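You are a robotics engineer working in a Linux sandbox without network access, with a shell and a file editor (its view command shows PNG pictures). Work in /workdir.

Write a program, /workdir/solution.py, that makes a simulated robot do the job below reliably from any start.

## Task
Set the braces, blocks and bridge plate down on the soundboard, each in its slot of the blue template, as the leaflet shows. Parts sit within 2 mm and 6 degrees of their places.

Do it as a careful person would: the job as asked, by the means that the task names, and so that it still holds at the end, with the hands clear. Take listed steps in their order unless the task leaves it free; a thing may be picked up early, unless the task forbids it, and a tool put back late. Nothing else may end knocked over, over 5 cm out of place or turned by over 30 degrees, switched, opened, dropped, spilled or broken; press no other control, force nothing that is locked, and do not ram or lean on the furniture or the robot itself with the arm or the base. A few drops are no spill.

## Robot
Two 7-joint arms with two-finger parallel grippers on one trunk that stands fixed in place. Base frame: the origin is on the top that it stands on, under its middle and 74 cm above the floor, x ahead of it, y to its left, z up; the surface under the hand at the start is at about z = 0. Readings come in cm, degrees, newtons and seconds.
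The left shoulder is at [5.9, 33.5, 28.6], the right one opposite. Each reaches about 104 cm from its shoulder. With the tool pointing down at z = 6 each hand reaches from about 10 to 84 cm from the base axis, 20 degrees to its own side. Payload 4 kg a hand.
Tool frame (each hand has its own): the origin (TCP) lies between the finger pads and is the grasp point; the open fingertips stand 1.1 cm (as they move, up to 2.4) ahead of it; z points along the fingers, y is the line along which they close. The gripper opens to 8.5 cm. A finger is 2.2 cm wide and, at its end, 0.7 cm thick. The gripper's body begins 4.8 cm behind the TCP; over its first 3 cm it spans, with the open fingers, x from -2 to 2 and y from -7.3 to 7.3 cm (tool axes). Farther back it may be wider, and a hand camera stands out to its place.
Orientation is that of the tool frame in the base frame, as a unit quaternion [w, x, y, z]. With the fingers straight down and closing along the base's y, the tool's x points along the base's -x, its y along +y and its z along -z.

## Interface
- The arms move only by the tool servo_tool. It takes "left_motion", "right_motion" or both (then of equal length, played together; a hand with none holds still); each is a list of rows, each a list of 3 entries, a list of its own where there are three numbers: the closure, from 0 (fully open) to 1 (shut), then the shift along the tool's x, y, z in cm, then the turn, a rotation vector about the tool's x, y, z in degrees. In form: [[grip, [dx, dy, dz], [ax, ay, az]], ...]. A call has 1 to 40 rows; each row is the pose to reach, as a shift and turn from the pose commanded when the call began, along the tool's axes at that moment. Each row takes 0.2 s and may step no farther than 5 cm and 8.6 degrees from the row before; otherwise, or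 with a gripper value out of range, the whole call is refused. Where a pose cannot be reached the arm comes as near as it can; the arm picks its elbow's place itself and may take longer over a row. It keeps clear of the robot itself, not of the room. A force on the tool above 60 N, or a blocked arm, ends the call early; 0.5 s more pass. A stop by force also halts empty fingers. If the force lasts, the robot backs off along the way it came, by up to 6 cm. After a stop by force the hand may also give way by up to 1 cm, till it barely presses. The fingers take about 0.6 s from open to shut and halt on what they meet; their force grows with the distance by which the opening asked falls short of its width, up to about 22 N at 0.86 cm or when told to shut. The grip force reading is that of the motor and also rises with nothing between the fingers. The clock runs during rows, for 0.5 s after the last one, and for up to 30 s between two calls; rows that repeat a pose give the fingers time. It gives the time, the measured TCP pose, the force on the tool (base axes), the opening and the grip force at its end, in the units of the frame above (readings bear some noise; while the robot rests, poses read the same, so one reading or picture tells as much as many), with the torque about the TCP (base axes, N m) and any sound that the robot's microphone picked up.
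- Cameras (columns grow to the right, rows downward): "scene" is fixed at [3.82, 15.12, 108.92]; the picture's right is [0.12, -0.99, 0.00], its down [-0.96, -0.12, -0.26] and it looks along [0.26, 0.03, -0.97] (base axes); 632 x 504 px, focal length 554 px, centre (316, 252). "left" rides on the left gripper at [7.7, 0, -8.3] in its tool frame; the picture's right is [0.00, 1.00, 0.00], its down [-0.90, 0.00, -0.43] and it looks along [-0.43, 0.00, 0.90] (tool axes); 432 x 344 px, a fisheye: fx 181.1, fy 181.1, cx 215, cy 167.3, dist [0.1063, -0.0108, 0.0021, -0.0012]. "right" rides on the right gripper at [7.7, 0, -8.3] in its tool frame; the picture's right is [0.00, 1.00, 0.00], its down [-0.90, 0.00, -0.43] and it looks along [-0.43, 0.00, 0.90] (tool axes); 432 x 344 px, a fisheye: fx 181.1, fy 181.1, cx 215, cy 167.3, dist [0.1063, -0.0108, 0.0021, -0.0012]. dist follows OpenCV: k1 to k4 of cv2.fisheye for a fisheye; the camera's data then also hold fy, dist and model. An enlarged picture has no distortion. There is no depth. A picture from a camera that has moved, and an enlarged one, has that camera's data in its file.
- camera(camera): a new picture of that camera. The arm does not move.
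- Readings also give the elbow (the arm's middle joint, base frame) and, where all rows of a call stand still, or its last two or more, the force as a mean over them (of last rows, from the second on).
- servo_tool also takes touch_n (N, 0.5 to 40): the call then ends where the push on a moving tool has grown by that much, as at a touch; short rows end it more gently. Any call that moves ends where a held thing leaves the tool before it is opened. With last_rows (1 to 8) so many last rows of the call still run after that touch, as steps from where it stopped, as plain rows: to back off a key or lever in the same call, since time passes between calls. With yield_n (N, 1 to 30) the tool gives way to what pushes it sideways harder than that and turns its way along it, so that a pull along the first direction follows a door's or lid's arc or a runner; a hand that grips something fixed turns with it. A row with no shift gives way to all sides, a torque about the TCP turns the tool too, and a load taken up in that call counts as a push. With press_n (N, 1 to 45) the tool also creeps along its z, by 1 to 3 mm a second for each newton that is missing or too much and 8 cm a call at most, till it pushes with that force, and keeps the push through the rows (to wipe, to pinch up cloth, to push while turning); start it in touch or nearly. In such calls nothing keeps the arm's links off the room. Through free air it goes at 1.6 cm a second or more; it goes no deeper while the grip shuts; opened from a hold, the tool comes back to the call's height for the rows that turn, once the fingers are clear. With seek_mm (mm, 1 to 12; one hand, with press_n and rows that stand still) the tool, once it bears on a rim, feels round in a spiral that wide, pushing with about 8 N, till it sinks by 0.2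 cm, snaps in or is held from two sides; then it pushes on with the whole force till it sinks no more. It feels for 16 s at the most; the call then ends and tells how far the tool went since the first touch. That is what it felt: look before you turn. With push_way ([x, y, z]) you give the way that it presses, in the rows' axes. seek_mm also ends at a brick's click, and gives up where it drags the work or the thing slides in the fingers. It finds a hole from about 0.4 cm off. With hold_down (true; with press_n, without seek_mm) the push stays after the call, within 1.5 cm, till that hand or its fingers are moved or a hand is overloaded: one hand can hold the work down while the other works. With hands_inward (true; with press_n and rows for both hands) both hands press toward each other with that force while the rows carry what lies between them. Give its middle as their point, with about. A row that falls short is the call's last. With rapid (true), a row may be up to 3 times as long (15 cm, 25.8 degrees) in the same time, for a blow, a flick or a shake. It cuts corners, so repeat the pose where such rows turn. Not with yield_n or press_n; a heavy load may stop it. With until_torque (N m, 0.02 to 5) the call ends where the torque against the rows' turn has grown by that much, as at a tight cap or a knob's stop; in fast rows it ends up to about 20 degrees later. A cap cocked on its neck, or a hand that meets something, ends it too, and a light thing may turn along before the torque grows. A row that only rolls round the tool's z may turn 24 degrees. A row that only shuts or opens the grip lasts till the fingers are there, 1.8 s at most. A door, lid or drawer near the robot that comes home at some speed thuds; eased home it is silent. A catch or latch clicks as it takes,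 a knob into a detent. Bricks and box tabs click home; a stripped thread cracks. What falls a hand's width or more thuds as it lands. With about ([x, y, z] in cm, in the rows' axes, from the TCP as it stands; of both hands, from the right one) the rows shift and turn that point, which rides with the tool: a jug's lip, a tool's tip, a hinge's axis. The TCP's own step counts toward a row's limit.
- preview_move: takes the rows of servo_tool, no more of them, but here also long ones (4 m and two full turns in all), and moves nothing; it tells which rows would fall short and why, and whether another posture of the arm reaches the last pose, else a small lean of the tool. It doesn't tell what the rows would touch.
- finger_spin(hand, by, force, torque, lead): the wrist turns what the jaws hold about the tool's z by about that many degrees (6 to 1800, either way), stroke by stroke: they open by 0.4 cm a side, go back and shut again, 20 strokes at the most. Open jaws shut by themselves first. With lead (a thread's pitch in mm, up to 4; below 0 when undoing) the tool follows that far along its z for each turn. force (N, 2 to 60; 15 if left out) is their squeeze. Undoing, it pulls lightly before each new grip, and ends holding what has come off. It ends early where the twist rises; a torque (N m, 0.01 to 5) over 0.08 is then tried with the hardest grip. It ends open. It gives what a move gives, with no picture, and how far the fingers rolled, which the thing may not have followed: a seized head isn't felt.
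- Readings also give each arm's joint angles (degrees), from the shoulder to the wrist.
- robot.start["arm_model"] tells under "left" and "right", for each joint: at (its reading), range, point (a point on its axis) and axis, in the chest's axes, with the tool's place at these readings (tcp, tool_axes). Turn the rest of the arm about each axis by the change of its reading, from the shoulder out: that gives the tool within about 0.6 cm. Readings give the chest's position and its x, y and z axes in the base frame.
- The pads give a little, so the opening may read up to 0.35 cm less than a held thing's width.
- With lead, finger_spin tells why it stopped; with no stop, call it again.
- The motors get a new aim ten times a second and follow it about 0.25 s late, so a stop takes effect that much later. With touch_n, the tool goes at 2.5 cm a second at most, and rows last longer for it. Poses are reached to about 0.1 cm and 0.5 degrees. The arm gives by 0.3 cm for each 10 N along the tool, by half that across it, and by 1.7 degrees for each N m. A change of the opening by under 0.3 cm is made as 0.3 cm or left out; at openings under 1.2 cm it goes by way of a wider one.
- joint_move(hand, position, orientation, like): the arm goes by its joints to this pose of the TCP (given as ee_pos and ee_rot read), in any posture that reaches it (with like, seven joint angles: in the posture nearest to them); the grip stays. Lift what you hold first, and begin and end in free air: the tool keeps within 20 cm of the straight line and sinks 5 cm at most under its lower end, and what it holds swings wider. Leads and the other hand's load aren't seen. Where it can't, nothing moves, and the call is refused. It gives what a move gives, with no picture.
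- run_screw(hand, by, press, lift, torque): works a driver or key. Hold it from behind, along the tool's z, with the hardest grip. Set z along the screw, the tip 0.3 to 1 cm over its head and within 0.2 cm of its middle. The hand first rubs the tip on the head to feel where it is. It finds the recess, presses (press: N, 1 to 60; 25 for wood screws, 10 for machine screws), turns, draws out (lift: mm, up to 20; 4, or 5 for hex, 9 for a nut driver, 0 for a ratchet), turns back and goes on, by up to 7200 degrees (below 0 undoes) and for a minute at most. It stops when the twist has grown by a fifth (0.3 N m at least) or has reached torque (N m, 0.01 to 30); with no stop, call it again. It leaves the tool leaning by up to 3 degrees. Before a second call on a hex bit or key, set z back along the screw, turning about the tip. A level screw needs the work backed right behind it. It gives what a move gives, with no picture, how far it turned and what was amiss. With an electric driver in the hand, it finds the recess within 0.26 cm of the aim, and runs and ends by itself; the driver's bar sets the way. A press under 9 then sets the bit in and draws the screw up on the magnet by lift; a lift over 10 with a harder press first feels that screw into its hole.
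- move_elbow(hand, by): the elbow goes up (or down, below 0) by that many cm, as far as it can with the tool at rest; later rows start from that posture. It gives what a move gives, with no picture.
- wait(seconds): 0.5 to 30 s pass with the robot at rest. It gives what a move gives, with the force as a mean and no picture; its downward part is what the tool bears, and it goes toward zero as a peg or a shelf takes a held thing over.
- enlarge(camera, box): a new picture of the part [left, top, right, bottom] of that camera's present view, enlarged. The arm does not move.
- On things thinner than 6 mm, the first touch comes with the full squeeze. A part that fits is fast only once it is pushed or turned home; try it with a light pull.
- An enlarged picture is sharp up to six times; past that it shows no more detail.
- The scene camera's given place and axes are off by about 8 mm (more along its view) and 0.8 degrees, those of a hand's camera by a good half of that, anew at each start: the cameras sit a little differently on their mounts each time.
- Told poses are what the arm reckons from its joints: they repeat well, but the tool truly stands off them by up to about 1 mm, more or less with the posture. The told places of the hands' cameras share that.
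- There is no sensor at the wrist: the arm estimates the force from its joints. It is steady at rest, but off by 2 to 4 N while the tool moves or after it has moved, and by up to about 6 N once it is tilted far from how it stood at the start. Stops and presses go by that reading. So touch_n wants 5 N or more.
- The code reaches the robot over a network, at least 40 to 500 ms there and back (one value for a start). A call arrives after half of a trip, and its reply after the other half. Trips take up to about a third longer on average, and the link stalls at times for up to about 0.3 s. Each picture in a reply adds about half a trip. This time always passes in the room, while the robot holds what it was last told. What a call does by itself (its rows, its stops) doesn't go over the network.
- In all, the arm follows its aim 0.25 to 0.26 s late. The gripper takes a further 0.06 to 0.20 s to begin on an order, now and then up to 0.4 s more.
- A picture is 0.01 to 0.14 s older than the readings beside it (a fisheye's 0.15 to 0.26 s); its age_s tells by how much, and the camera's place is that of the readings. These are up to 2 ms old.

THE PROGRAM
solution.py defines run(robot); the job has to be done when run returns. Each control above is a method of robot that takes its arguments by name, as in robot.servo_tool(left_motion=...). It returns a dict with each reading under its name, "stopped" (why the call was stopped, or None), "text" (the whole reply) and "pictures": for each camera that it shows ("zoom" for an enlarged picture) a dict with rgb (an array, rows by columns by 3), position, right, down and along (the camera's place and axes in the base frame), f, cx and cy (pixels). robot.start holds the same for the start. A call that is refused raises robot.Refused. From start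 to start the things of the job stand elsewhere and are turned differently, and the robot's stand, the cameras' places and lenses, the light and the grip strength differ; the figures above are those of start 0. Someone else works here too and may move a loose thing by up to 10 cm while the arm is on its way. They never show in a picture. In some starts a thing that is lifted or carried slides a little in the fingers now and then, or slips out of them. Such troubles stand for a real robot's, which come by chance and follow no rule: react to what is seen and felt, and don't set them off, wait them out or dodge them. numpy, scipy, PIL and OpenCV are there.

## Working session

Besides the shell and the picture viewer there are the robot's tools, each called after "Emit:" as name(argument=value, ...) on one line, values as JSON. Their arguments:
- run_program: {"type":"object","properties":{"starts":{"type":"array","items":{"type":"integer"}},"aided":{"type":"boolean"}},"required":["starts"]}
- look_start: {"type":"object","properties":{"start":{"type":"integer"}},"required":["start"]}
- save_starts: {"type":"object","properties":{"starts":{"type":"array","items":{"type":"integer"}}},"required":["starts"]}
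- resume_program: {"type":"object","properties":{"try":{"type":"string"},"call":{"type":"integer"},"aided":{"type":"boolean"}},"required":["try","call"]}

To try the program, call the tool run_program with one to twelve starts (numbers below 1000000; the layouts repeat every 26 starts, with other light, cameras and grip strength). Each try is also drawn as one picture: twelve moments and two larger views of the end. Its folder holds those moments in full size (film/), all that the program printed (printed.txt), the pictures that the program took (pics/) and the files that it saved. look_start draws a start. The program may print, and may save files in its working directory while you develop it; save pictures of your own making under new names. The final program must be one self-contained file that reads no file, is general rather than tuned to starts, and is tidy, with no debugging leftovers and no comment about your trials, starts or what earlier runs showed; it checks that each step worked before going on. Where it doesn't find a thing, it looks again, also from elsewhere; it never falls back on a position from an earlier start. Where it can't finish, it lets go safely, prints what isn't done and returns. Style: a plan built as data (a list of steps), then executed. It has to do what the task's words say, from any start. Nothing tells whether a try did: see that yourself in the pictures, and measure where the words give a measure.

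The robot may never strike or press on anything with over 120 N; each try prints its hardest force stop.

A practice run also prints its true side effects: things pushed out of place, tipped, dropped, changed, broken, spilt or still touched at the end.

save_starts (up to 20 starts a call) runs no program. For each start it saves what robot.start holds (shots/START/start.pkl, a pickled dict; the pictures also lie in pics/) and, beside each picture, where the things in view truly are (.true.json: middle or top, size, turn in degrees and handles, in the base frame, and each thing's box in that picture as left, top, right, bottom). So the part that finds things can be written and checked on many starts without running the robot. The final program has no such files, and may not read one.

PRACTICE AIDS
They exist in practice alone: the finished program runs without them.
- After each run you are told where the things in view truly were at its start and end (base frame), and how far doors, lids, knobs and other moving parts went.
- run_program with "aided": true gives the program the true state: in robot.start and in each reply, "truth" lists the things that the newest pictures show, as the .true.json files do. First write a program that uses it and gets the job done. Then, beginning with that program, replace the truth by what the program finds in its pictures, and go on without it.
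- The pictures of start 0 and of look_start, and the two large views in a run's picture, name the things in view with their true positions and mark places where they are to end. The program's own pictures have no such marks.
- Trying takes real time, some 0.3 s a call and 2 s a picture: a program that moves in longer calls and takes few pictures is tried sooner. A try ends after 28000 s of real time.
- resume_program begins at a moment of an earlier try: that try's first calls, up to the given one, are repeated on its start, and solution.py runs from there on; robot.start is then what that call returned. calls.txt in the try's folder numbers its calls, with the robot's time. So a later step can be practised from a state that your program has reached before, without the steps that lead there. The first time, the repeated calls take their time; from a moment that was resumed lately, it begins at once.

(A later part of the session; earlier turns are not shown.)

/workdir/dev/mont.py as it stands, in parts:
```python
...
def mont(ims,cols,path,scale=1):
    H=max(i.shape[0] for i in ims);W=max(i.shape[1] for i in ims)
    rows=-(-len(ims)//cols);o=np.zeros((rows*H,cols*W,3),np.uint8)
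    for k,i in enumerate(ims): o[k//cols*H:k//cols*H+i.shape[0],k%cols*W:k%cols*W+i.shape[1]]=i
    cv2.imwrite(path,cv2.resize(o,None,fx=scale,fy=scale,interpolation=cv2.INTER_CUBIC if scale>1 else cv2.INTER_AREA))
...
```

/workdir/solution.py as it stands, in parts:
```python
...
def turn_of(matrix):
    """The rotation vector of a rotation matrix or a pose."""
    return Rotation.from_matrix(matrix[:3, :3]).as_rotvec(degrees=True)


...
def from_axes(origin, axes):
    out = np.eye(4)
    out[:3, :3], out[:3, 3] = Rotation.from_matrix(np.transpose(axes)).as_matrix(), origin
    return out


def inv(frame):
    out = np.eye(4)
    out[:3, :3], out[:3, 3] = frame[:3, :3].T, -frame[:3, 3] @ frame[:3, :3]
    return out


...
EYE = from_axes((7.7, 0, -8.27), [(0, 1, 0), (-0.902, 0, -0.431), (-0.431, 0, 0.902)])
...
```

```bash
cd /workdir; cat > /tmp/t.py <<'E'
import pickle,sys
sys.path.insert(0,'/workdir')
from solution import *
np.set_printoptions(precision=2,suppress=True,linewidth=200)
ims=[]
for s in range(26):
    st=pickle.load(open(f'shots/{s}/start.pkl','rb'));o=[]
    for h in('left','right'):
        p=st['pictures'][h];T=np.eye(4);T[:3,:3]=Rotation.from_quat(st[h+'_ee_rot'],scalar_first=True).as_matrix();T[:3,3]=st[h+'_ee_pos']
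        E=inv(T)@from_axes(p['position'],[p['right'],p['down'],p['along']])
        o+=[E[:3,3],turn_of(inv(EYE)@E),p['f'],p['rgb'].shape[:2]]
        ims.append(p['rgb'][:,:,::-1])
    print(s,*o,st['left_ee_pos'],st['right_ee_pos'])
sys.path.insert(0,'dev');from mont import mont
mont(ims,8,'/tmp/a.png',0.58)
E
python3 /tmp/t.py
```

```text
0 [ 7.81  0.04 -8.34] [ 0.09 -0.1   0.07] 181.1 (344, 432) [ 7.69  0.03 -8.25] [ 0.09 -0.12 -0.03] 181.1 (344, 432) [35.52, 45.44, 34.98] [37.33, 4.81, 24.19]
1 [ 7.6  -0.04 -8.35] [ 0.05 -0.12 -0.04] 181.1 (344, 432) [ 7.68 -0.03 -8.25] [-0.01 -0.12  0.01] 181.1 (344, 432) [41.05, 35.54, 32.48] [37.69, -0.16, 28.67]
2 [ 7.55  0.04 -8.36] [-0.06  0.07 -0.06] 181.1 (344, 432) [ 7.64 -0.01 -8.25] [ 0.    0.02 -0.02] 181.1 (344, 432) [6.19, 67.5, 33.86] [37.61, 0.31, 28.63]
3 [ 7.81  0.06 -8.34] [-0.04 -0.03  0.04] 181.1 (344, 432) [ 7.69  0.01 -8.22] [-0.03 -0.05  0.07] 181.1 (344, 432) [31.34, 33.61, 29.02] [37.05, 6.65, 25.86]
4 [ 7.72  0.14 -8.34] [-0.01  0.06  0.09] 181.1 (344, 432) [ 7.68  0.05 -8.25] [0.05 0.05 0.08] 181.1 (344, 432) [6.19, 67.65, 33.57] [37.06, 6.59, 31.93]
5 [ 7.75  0.11 -8.34] [-0.03  0.02  0.09] 181.1 (344, 432) [ 7.69  0.06 -8.25] [ 0.   -0.06  0.13] 181.1 (344, 432) [40.1, 36.71, 34.92] [37.39, -4.0, 28.93]
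6 [ 7.64 -0.14 -8.36] [ 0.06 -0.03  0.05] 181.1 (344, 432) [ 7.73 -0.04 -8.19] [-0.   -0.06 -0.01] 181.1 (344, 432) [27.48, 36.84, 32.24] [36.93, 7.17, 34.89]
7 [ 7.78  0.05 -8.36] [0.05 0.09 0.04] 181.1 (344, 432) [ 7.69  0.06 -8.23] [0.05 0.05 0.08] 181.1 (344, 432) [21.06, 31.17, 33.9] [37.48, 3.21, 32.3]
8 [ 7.75 -0.11 -8.36] [ 0.05 -0.04  0.06] 181.1 (344, 432) [ 7.71 -0.01 -8.23] [ 0.09 -0.04  0.06] 181.1 (344, 432) [29.86, 45.43, 28.6] [37.12, 5.92, 31.55]
9 [ 7.78 -0.06 -8.34] [ 0.1  -0.05  0.04] 181.1 (344, 432) [ 7.72  0.01 -8.26] [ 0.13 -0.16  0.06] 181.1 (344, 432) [30.73, 34.15, 27.58] [37.12, 6.09, 33.99]
10 [ 7.79  0.   -8.35] [ 0.14 -0.07 -0.06] 181.1 (344, 432) [ 7.7  -0.01 -8.23] [ 0.13 -0.05 -0.05] 181.1 (344, 432) [27.53, 36.8, 27.88] [37.57, -1.85, 29.28]
11 [ 7.74 -0.13 -8.34] [ 0.08  0.1  -0.01] 181.1 (344, 432) [ 7.74 -0.02 -8.23] [0.03 0.01 0.03] 181.1 (344, 432) [31.2, 33.79, 33.72] [37.39, 4.1, 29.86]
12 [ 7.58 -0.12 -8.33] [ 0.    0.03 -0.06] 181.1 (344, 432) [ 7.68 -0.07 -8.22] [-0.    0.02 -0.02] 181.1 (344, 432) [20.91, 31.26, 26.08] [37.36, 4.51, 32.43]
13 [ 7.57  0.05 -8.36] [ 0.08  0.05 -0.07] 181.1 (344, 432) [ 7.66  0.01 -8.25] [ 0.07  0.03 -0.08] 181.1 (344, 432) [20.72, 31.41, 26.28] [37.46, 3.68, 26.33]
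14 [ 7.52  0.   -8.38] [ 0.14 -0.02 -0.03] 181.1 (344, 432) [ 7.68  0.01 -8.21] [ 0.17 -0.01  0.01] 181.1 (344, 432) [23.76, 29.24, 24.09] [37.59, 2.34, 30.76]
15 [ 7.78 -0.03 -8.33] [-0.04  0.08  0.12] 181.1 (344, 432) [ 7.74  0.02 -8.26] [-0.07  0.06  0.04] 181.1 (344, 432) [43.02, 45.63, 26.06] [37.67, 0.37, 30.04]
16 [ 7.73 -0.1  -8.31] [ 0.02  0.   -0.07] 181.1 (344, 432) [ 7.71 -0.01 -8.25] [ 0.04 -0.03 -0.03] 181.1 (344, 432) [32.47, 32.57, 29.95] [37.63, 1.83, 24.4]
17 [ 7.71 -0.1  -8.33] [0.01 0.02 0.05] 181.1 (344, 432) [ 7.75 -0.04 -8.22] [-0.04  0.04  0.06] 181.1 (344, 432) [27.72, 36.63, 26.87] [37.58, 2.4, 24.08]
18 [ 7.79 -0.1  -8.36] [0.1  0.06 0.01] 181.1 (344, 432) [ 7.71 -0.01 -8.24] [ 0.1  -0.   -0.02] 181.1 (344, 432) [21.51, 30.91, 24.96] [37.46, 3.5, 32.57]
19 [ 7.58 -0.15 -8.37] [0.05 0.07 0.05] 181.1 (344, 432) [ 7.68 -0.05 -8.21] [ 0.11 -0.01  0.06] 181.1 (344, 432) [31.7, 33.27, 26.01] [37.69, 0.09, 28.0]
20 [ 7.72  0.17 -8.35] [-0.02 -0.    0.04] 181.1 (344, 432) [ 7.69  0.04 -8.2 ] [0.   0.02 0.  ] 181.1 (344, 432) [41.51, 35.09, 31.11] [37.47, -3.3, 33.94]
21 [ 7.54 -0.05 -8.35] [0.02 0.01 0.08] 181.1 (344, 432) [ 7.65 -0.04 -8.22] [-0.01  0.01  0.1 ] 181.1 (344, 432) [26.8, 37.33, 25.41] [45.12, 8.86, 28.26]
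22 [ 7.83  0.   -8.34] [ 0.06  0.02 -0.  ] 181.1 (344, 432) [ 7.71  0.02 -8.23] [0.08 0.01 0.02] 181.1 (344, 432) [21.55, 30.84, 26.72] [37.37, 4.5, 32.06]
23 [ 7.79 -0.11 -8.35] [ 0.05 -0.01 -0.03] 181.1 (344, 432) [ 7.74  0.03 -8.21] [ 0.08 -0.07 -0.04] 181.1 (344, 432) [30.01, 45.31, 28.94] [37.62, 1.18, 29.61]
24 [ 7.69 -0.1  -8.37] [ 0.04  0.02 -0.02] 181.1 (344, 432) [ 7.72 -0.02 -8.23] [ 0.07  0.09 -0.03] 181.1 (344, 432) [32.39, 32.62, 28.4] [37.37, 4.36, 27.47]
25 [ 7.74 -0.12 -8.36] [ 0.13  0.   -0.06] 181.1 (344, 432) [ 7.72 -0.   -8.24] [ 0.08 -0.01 -0.06] 181.1 (344, 432) [29.54, 35.28, 34.57] [37.59, 1.33, 31.48]
```

View /tmp/a.png

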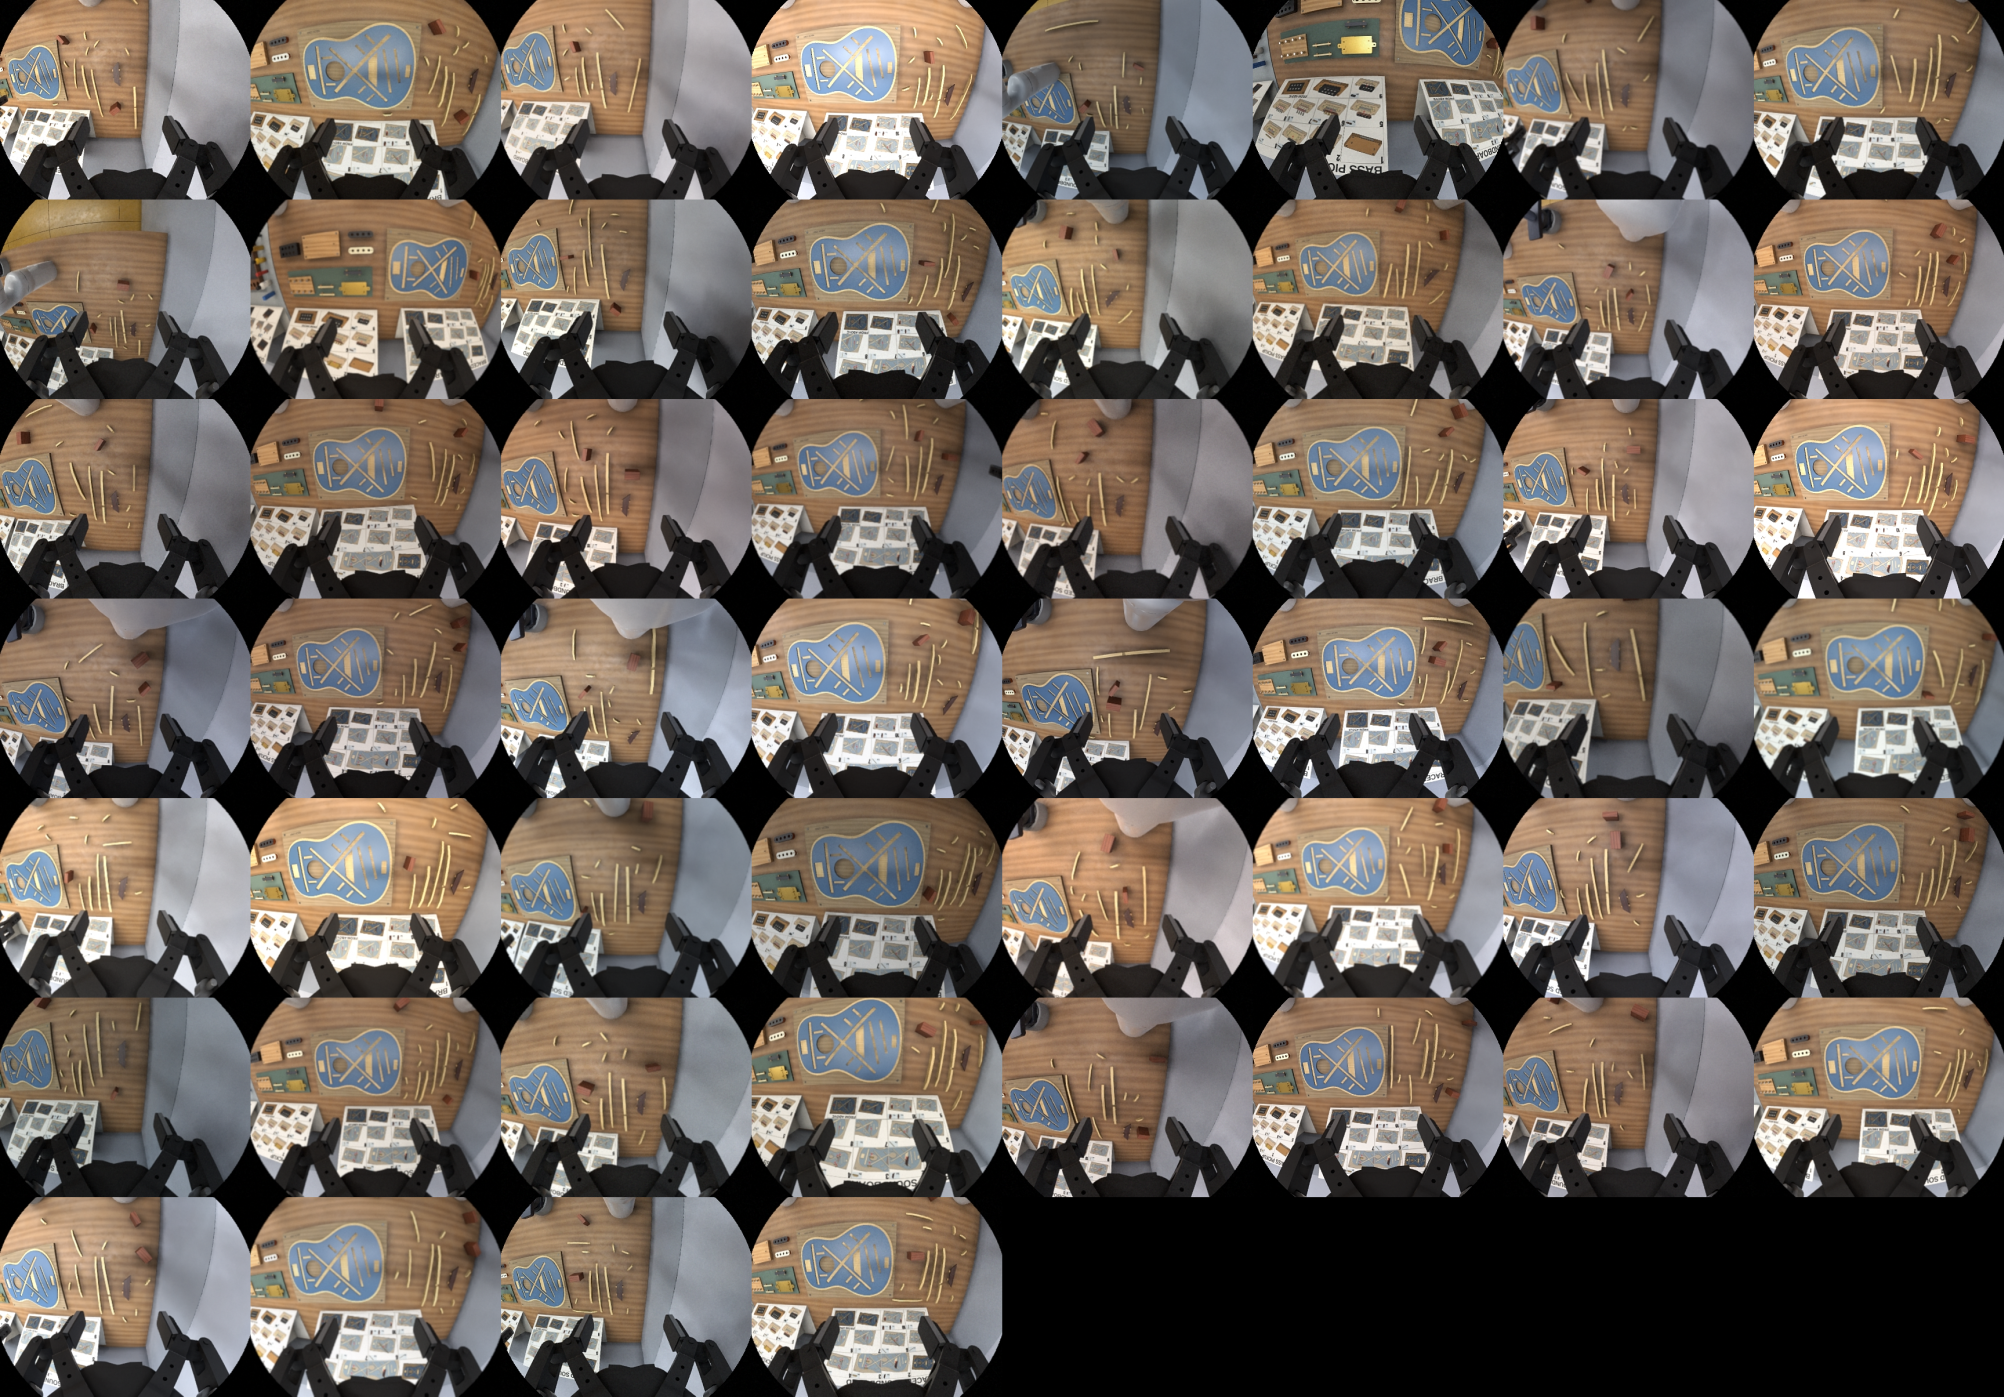

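```bash
cd /workdir; cat runs/005_start0/solution.py; head -20 runs/005_start0/calls.txt | cut -c1-250; cat runs/005_start0/printed.txt | head -30; cat runs/005_start0/pics/005_right.json; cat runs/007_start0/solution.py
```

```text
import numpy as np, os, sys, pickle
from scipy.spatial.transform import Rotation as Rot
def Rtool(yaw,tilt=0):
    return Rot.from_euler('z',yaw,degrees=True)*Rot.from_quat([0,1,0,0])*Rot.from_euler('y',tilt,degrees=True)
def q(R):
    x,y,z,w=R.as_quat(); return [w,x,y,z]
def run(robot):
    print(os.getcwd(), os.listdir('.'), os.path.exists('/workdir/shots'), sys.version)
    log=[]
    def rec(r):
        log.append({k:v for k,v in r.items()}); return r
    r=robot.joint_move(hand='left',position=[35,40,30],orientation=q(Rtool(0)))
    for (cx,cy,z,yaw) in [(34,-2,20,0),(34,-2,20,80),(34,-2,20,-80),(34,-2,20,170),(34,6,10,0),(34,-10,10,0),(34,6,10,90),(34,-10,10,-90)]:
        R=Rtool(yaw)
        p=np.array([cx,cy,z])-R.apply([2.0,0,0])
        try:
            r=robot.joint_move(hand='right',position=list(p),orientation=q(R))
        except robot.Refused as e:
            print('refused',e); continue
        print(p,yaw,r['right_ee_pos'],r['right_ee_rot'],r['right_joint angles'],r['clock'])
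        r=robot.wait(seconds=0.5)
        print('   ',r['right_ee_pos'],r['right_ee_rot'],r['right_joint angles'],r['clock'])
        rec(robot.camera(camera='right'))
        for b in ([110,20,320,190],[110,20,230,115],[200,20,320,115],[110,95,230,190],[200,95,320,190]):
            r=rec(robot.enlarge(camera='right',box=b))
        print({k:(v if k!='rgb' else v.shape) for k,v in r['pictures']['zoom'].items()})
    print(r['text'])
    r=robot.servo_tool(right_motion=[[0.9,[0,0,0],[0,0,0]]])
    print(r['text']); print(r.keys(), r['pictures'].keys())
    r=robot.preview_move(right_motion=[[0.9,[0,0,100],[0,0,0]]])
    print(r)
    pickle.dump(log,open('log.pkl','wb'))
1 5.7 s joint_move
2 7.2 s joint_move
3 8.2 s wait
4 8.3 s camera
5 8.4 s enlarge
6 8.5 s enlarge
7 8.6 s enlarge
8 8.6 s enlarge
9 8.7 s enlarge
10 21.8 s joint_move
11 22.9 s wait
12 22.9 s camera
13 23.0 s enlarge
14 23.1 s enlarge
15 23.1 s enlarge
16 23.2 s enlarge
17 23.3 s enlarge
18 32.1 s joint_move
19 33.2 s wait
20 33.2 s camera
/workdir/runs/005_start0 ['.link', 'solution.py', 'printed.txt', 'pics'] True 3.13.15 (main, Aug  5 2026, 12:25:43) [GCC 15.3.0]
[36. -2. 20.] 0 [35.96, -2.03, 19.96] [0.0, 0.001, 1.0, -0.001] [37.4, 23.5, -11.8, 98.4, 5.6, 58.7, 128.7] 7.2
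    [35.98, -2.0, 19.95] [0.0, 0.001, 1.0, -0.002] [37.5, 23.6, -11.7, 98.2, 5.6, 58.9, 128.7] 8.2
{'position': array([28.28, -1.92, 28.2 ]), 'right': array([ 0.003 ,  1.    , -0.0048]), 'down': array([ 9.028e-01, -6.000e-04,  4.301e-01]), 'along': array([ 0.4301, -0.0056, -0.9028]), 'f': 582.1, 'cx': 49.9, 'cy': 307.8, 'age_s': 0.205, 'rgb': (432, 432, 3)}
[ 3.43472964e+01 -3.03844940e-02  2.00000000e+01] 80 [34.35, -0.01, 19.98] [-0.001, -0.642, 0.767, 0.001] [91.0, 34.9, 65.9, 99.5, -34.2, 68.6, -115.7] 21.8
    [34.34, -0.01, 19.99] [-0.001, -0.642, 0.767, 0.001] [90.9, 34.9, 65.9, 99.5, -34.2, 68.6, -115.7] 22.9
{'position': array([32.98, -7.57, 28.2 ]), 'right': array([-0.9845,  0.1754,  0.002 ]), 'down': array([0.1592, 0.889 , 0.4295]), 'along': array([ 0.0736,  0.4231, -0.9031]), 'f': 582.1, 'cx': 49.9, 'cy': 307.8, 'age_s': 0.173, 'rgb': (432, 432, 3)}
[34.34729636 -3.96961551 20.        ] -80 [34.37, -3.96, 20.03] [-0.001, 0.643, 0.765, -0.003] [27.0, 22.3, -25.0, 102.3, 10.8, 58.1, 43.8] 32.1
    [34.37, -3.95, 20.02] [-0.001, 0.643, 0.765, -0.003] [27.0, 22.3, -25.0, 102.3, 10.8, 58.1, 43.7] 33.2
{'position': array([33.08,  3.66, 28.26]), 'right': array([ 0.9851,  0.1717, -0.0044]), 'down': array([ 0.1566, -0.8876,  0.4333]), 'along': array([ 0.0705, -0.4276, -0.9012]), 'f': 582.1, 'cx': 49.9, 'cy': 307.8, 'age_s': 0.188, 'rgb': (432, 432, 3)}
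[32.03038449 -1.65270364 20.        ] 170 [32.03, -1.69, 19.99] [0.001, 0.996, -0.086, 0.0] [71.2, 21.1, 28.5, 103.9, -11.6, 58.0, -48.1] 39.0
    [32.02, -1.69, 19.98] [0.001, 0.996, -0.086, 0.0] [71.2, 21.1, 28.5, 103.8, -11.6, 58.0, -48.1] 40.0
{'position': array([39.58, -2.97, 28.22]), 'right': array([-0.1725, -0.9851,  0.0033]), 'down': array([-0.8893,  0.1571,  0.4295]), 'along': array([-0.4236,  0.0711, -0.903 ]), 'f': 582.1, 'cx': 49.9, 'cy': 307.8, 'age_s': 0.195, 'rgb': (432, 432, 3)}
[36.  6. 10.] 0 [35.99, 5.97, 10.07] [-0.001, 0.0, 1.0, 0.0] [23.2, 49.0, -50.9, 92.7, 42.7, 59.6, 92.8] 48.4
    [35.98, 5.97, 10.05] [-0.001, 0.0, 1.0, 0.0] [23.2, 49.0, -50.8, 92.7, 42.7, 59.6, 92.8] 49.4
{'position': array([28.29,  6.  , 18.28]), 'right': array([ 0.0017,  1.    , -0.0022]), 'down': array([ 9.033e-01, -7.000e-04,  4.290e-01]), 'along': array([ 0.429 , -0.0027, -0.9033]), 'f': 582.1, 'cx': 49.9, 'cy': 307.8, 'age_s': 0.186, 'rgb': (432, 432, 3)}
[ 36. -10.  10.] 0 [36.03, -10.06, 10.03] [0.001, 0.001, 1.0, 0.001] [8.3, 33.5, -40.7, 115.5, 32.2, 42.4, 111.1] 51.7
    [36.01, -10.01, 9.99] [0.0, 0.0, 1.0, 0.0] [8.4, 33.6, -40.7, 115.4, 32.2, 42.6, 111.0] 52.7
{'position': array([28.29, -9.98, 18.21]), 'right': array([ 8.0e-04,  1.0e+00, -1.2e-03]), 'down': array([ 9.024e-01, -2.000e-04,  4.309e-01]), 'along': array([ 0.4309, -0.0014, -0.9024]), 'f': 582.1, 'cx': 49.9, 'cy': 307.8, 'age_s': 0.194, 'rgb': (432, 432, 3)}
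[34.  8. 10.] 90 [33.99, 8.02, 10.02] [0.002, 0.708, -0.706, 0.001] [86.4, 47.3, 52.9, 94.0, -42.0, 60.9, -110.5] 65.1
    [33.99, 8.0, 10.01] [0.003, 0.708, -0.706, 0.0] [86.4, 47.3, 52.9, 94.0, -42.0, 60.9, -110.4] 66.2
{'position': array([34.04,  0.39, 18.28]), 'right': array([-1.    , -0.0022,  0.002 ]), 'down': array([-0.0012,  0.9054,  0.4246]), 'along': array([-0.0028,  0.4246, -0.9054]), 'f': 582.1, 'cx': 49.9, 'cy': 307.8, 'age_s': 0.187, 'rgb': (432, 432, 3)}
[ 34. -12.  10.] -90 [34.0, -11.99, 10.02] [0.001, 0.707, 0.707, -0.001] [13.1, 28.4, -31.8, 120.4, 24.4, 37.6, 28.4] 74.3
    [33.99, -11.99, 10.0] [0.001, 0.707, 0.707, -0.001] [13.1, 28.4, -31.8, 120.4, 24.4, 37.6, 28.4] 75.4
{'position': array([33.98, -4.25, 18.23]), 'right': array([ 1.0e+00, -1.2e-03, -4.0e-04]), 'down': array([-9.000e-04, -9.005e-01,  4.349e-01]), 'along': array([-0.001 , -0.4349, -0.9005]), 'f': 582.1, 'cx': 49.9, 'cy': 307.8, 'age_s': 0.202, 'rgb': (432, 432, 3)}
3.21 times; it has an f, cx and cy of its own
clock: 77.3
left_ee_pos: [34.99, 39.96, 29.99]
left_ee_rot: [0.001, 0.001, 1.0, 0.002]
left_force: [-0.6, 1.2, 2.0]
{"position": [28.28, -1.92, 28.2], "right": [0.003, 1.0, -0.0049], "down": [0.9029, -0.0006, 0.43], "along": [0.43, -0.0057, -0.9029], "f": 181.1, "cx": 215.0, "cy": 167.3, "fy": 181.1, "dist": [0.1063, -0.0108, 0.0021, -0.0012], "model": "fisheye", "age_s": 0.2}import numpy as np, sys, pickle
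sys.path.insert(0,'/workdir/dev')
from kin import *
np.set_printoptions(precision=3,suppress=True,linewidth=200)
def run(robot):
    K={h:Kin(robot.start,h) for h in('left','right')}
    log=[]
    def go(h,p,R):
        q=K[h].solve(np.array(p,float),R)
        r=robot.joint_move(hand=h,position=list(map(float,p)),orientation=quat(R),like=list(map(float,q)))
        print(h,p,q,r[h+'_joint angles'],r['clock'],r['stopped'])
        return r
    def shots(h,boxes):
        for b in boxes: log.append(robot.enlarge(camera=h,box=b)['pictures']['zoom'])
    go('left',[22,43,45],Rt(150))
    # side views by the right hand
    for p,R in [([42,19,9],Rt(90,-10)),([50,24,9],Rt(90,-10)),([36,28,9],Rt(90,-10)),([27,22,9],Rt(90,-10))]:
        go('right',p,R); robot.wait(seconds=.5)
        log.append(robot.camera(camera='right')['pictures']['right'])
        shots('right',[[140,70,290,220],[175,130,255,210],[90,100,215,225],[215,100,340,225]])
    go('right',[35,0,15],Rt(90))
    def pose():
        p=robot.camera(camera='right')['pictures']['right']
        return p['position'],np.c_[p['right'],p['down'],p['along']]
    r=robot.wait(seconds=1)
    p0,R0=pose(); T=Rt(90)
    for d,a in [((0,0,0),0),((.03,0,0),0),((.03,0,0),0),((-.03,0,0),0),((0,.03,0),0),((0,.03,0),0),((0,-.1,0),0),((0,0,0),.1),((0,0,0),.1),((0,0,0),-.2),((0,0,2),0),((0,0,0),0),((0,0,.2),0),((0,0,-2.2),0),((0,0,0),0)]:
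        r=robot.servo_tool(right_motion=[[0,list(d),[0,0,a]]])
        p,R=pose()
        print(d,a,r['right_ee_pos'],r['right_ee_rot'],T.T@(p-p0),T.T@rv(R@R0.T),r['right_force'],r['clock'])
    go('right',[30,-20,25],Rt(90))
    for p,R in [([52,43,12],Rt(90,-5)),([39,38,9],Rt(90,-5)),([37,41,9],Rt(10,0))]:
        go('left',p,R); robot.wait(seconds=.5)
        log.append(robot.camera(camera='left')['pictures']['left'])
        shots('left',[[140,70,290,220],[175,130,255,210],[90,100,215,225],[215,100,340,225]])
    pickle.dump(log,open('log.pkl','wb'))
```

```bash
cd /workdir; python3 - <<'E'
import pickle,sys,cv2
sys.path.insert(0,'dev');from mont import mont
log=pickle.load(open('runs/008_start0/log.pkl','rb'))
ims=[]
for i,p in enumerate(log):
    if p.get('model')!='fisheye':
        im=p['rgb'][:,:,::-1].copy();cv2.putText(im,str(i),(4,16),0,.6,(0,255,255));ims.append(im)
mont(ims,6,'/tmp/a.png',0.75)
E
python3 - <<'E'
import json,glob,numpy as np,itertools,cv2,pickle
T={}
for s in range(26):
    d=[]
    for f in glob.glob(f'/workdir/shots/{s}/pics/*.true.json'):
        for t in json.load(open(f))['things']:
            if not any(t['name']==o['name'] and t['centre']==o['centre'] for o in d): d.append(t)
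    T[s]=d
    P=[t for t in d if t['name'] not in('leaflet','plate rest')]
    def pts(t):
        b=cv2.boxPoints((tuple(t['centre'][:2]),tuple(t['size'][:2]),t['yaw']));return np.vstack([np.linspace(b[i],b[i-1],60) for i in range(4)])
    g=sorted((round(float(np.linalg.norm(pts(a)[:,None]-pts(b),axis=2).min()),1),a['name'][:7],b['name'][:7]) for a,b in itertools.combinations(P,2))
    print(s,len(P),g[:2],[(t['centre'],t['yaw']) for t in d if t['name']=='leaflet'])
pickle.dump(T,open('/workdir/dev/truth.pkl','wb'))
E
```

```text
0 14 [(1.8, 'short b', 'short b'), (2.5, 'long to', 'short b')] [([64.6, 7.4, 13.3], -90.0)]
1 14 [(1.6, 'transve', 'short b'), (2.2, 'transve', 'tail bl')] [([64.5, -1.1, 13.3], -90.0)]
2 15 [(1.5, 'wide cr', 'long to'), (2.5, 'transve', 'neck bl')] [([49.1, -18.2, 13.3], -90.0)]
3 14 [(1.7, 'short b', 'short b'), (2.0, 'wide cr', 'slim cr')] [([64.1, 2.3, 13.3], -90.0)]
4 16 [(1.9, 'slim cr', 'long to'), (2.4, 'short b', 'short b')] []
5 14 [(2.1, 'slim cr', 'transve'), (2.6, 'slim cr', 'short b')] [([64.2, 3.0, 13.3], -90.0)]
6 14 [(1.8, 'short b', 'short b'), (1.8, 'transve', 'long to')] [([64.2, 0.2, 13.3], -92.0)]
7 14 [(1.9, 'slim cr', 'transve'), (2.1, 'transve', 'short b')] [([64.7, 1.4, 13.3], -89.0)]
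8 14 [(1.5, 'wide cr', 'short b'), (2.5, 'wide cr', 'bridge ')] [([63.3, 2.3, 13.3], -86.0)]
9 14 [(2.2, 'slim cr', 'tail bl'), (2.5, 'wide cr', 'slim cr')] [([64.4, 9.2, 13.3], -91.0)]
10 14 [(2.0, 'short b', 'short b'), (2.0, 'slim cr', 'short b')] [([64.1, 2.3, 13.3], -90.0)]
11 14 [(2.0, 'slim cr', 'transve'), (2.3, 'short t', 'short b')] [([64.1, 2.3, 13.3], -90.0)]
12 14 [(2.4, 'slim cr', 'short b'), (2.6, 'long to', 'short b')] [([64.5, 4.2, 13.3], -90.0)]
13 14 [(1.6, 'long to', 'short b'), (1.8, 'slim cr', 'short b')] [([64.1, 2.3, 13.3], -90.0)]
14 14 [(1.6, 'slim cr', 'transve'), (1.8, 'long to', 'short b')] [([64.5, 9.4, 13.3], -88.0)]
15 14 [(1.6, 'slim cr', 'short b'), (1.9, 'short b', 'bridge ')] [([63.2, 13.4, 13.3], -89.0)]
16 14 [(1.5, 'wide cr', 'slim cr'), (2.6, 'transve', 'long to')] [([63.6, 6.1, 13.3], -91.0)]
17 14 [(1.9, 'transve', 'long to'), (2.1, 'wide cr', 'short b')] [([62.5, 3.5, 13.3], -92.0)]
18 14 [(1.6, 'wide cr', 'bridge '), (2.1, 'wide cr', 'tail bl')] [([64.1, 2.3, 13.3], -90.0)]
19 14 [(1.7, 'wide cr', 'neck bl'), (2.3, 'slim cr', 'transve')] [([63.1, -1.6, 13.3], -90.0)]
20 14 [(1.7, 'transve', 'long to'), (2.1, 'long to', 'short b')] [([64.9, 3.5, 13.3], -90.0)]
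21 14 [(2.7, 'slim cr', 'transve'), (3.0, 'short b', 'short b')] [([63.9, 12.6, 13.3], -91.0)]
22 14 [(2.0, 'slim cr', 'short b'), (2.4, 'short b', 'bridge ')] [([64.7, 2.7, 13.3], -90.0)]
23 14 [(1.7, 'wide cr', 'slim cr'), (2.2, 'slim cr', 'transve')] [([64.3, 15.5, 13.3], -92.0)]
24 14 [(1.6, 'wide cr', 'slim cr'), (2.2, 'wide cr', 'short b')] [([63.2, 1.8, 13.3], -89.0)]
25 14 [(1.9, 'slim cr', 'long to'), (2.2, 'slim cr', 'transve')] [([64.7, 2.7, 13.3], -90.0)]
```

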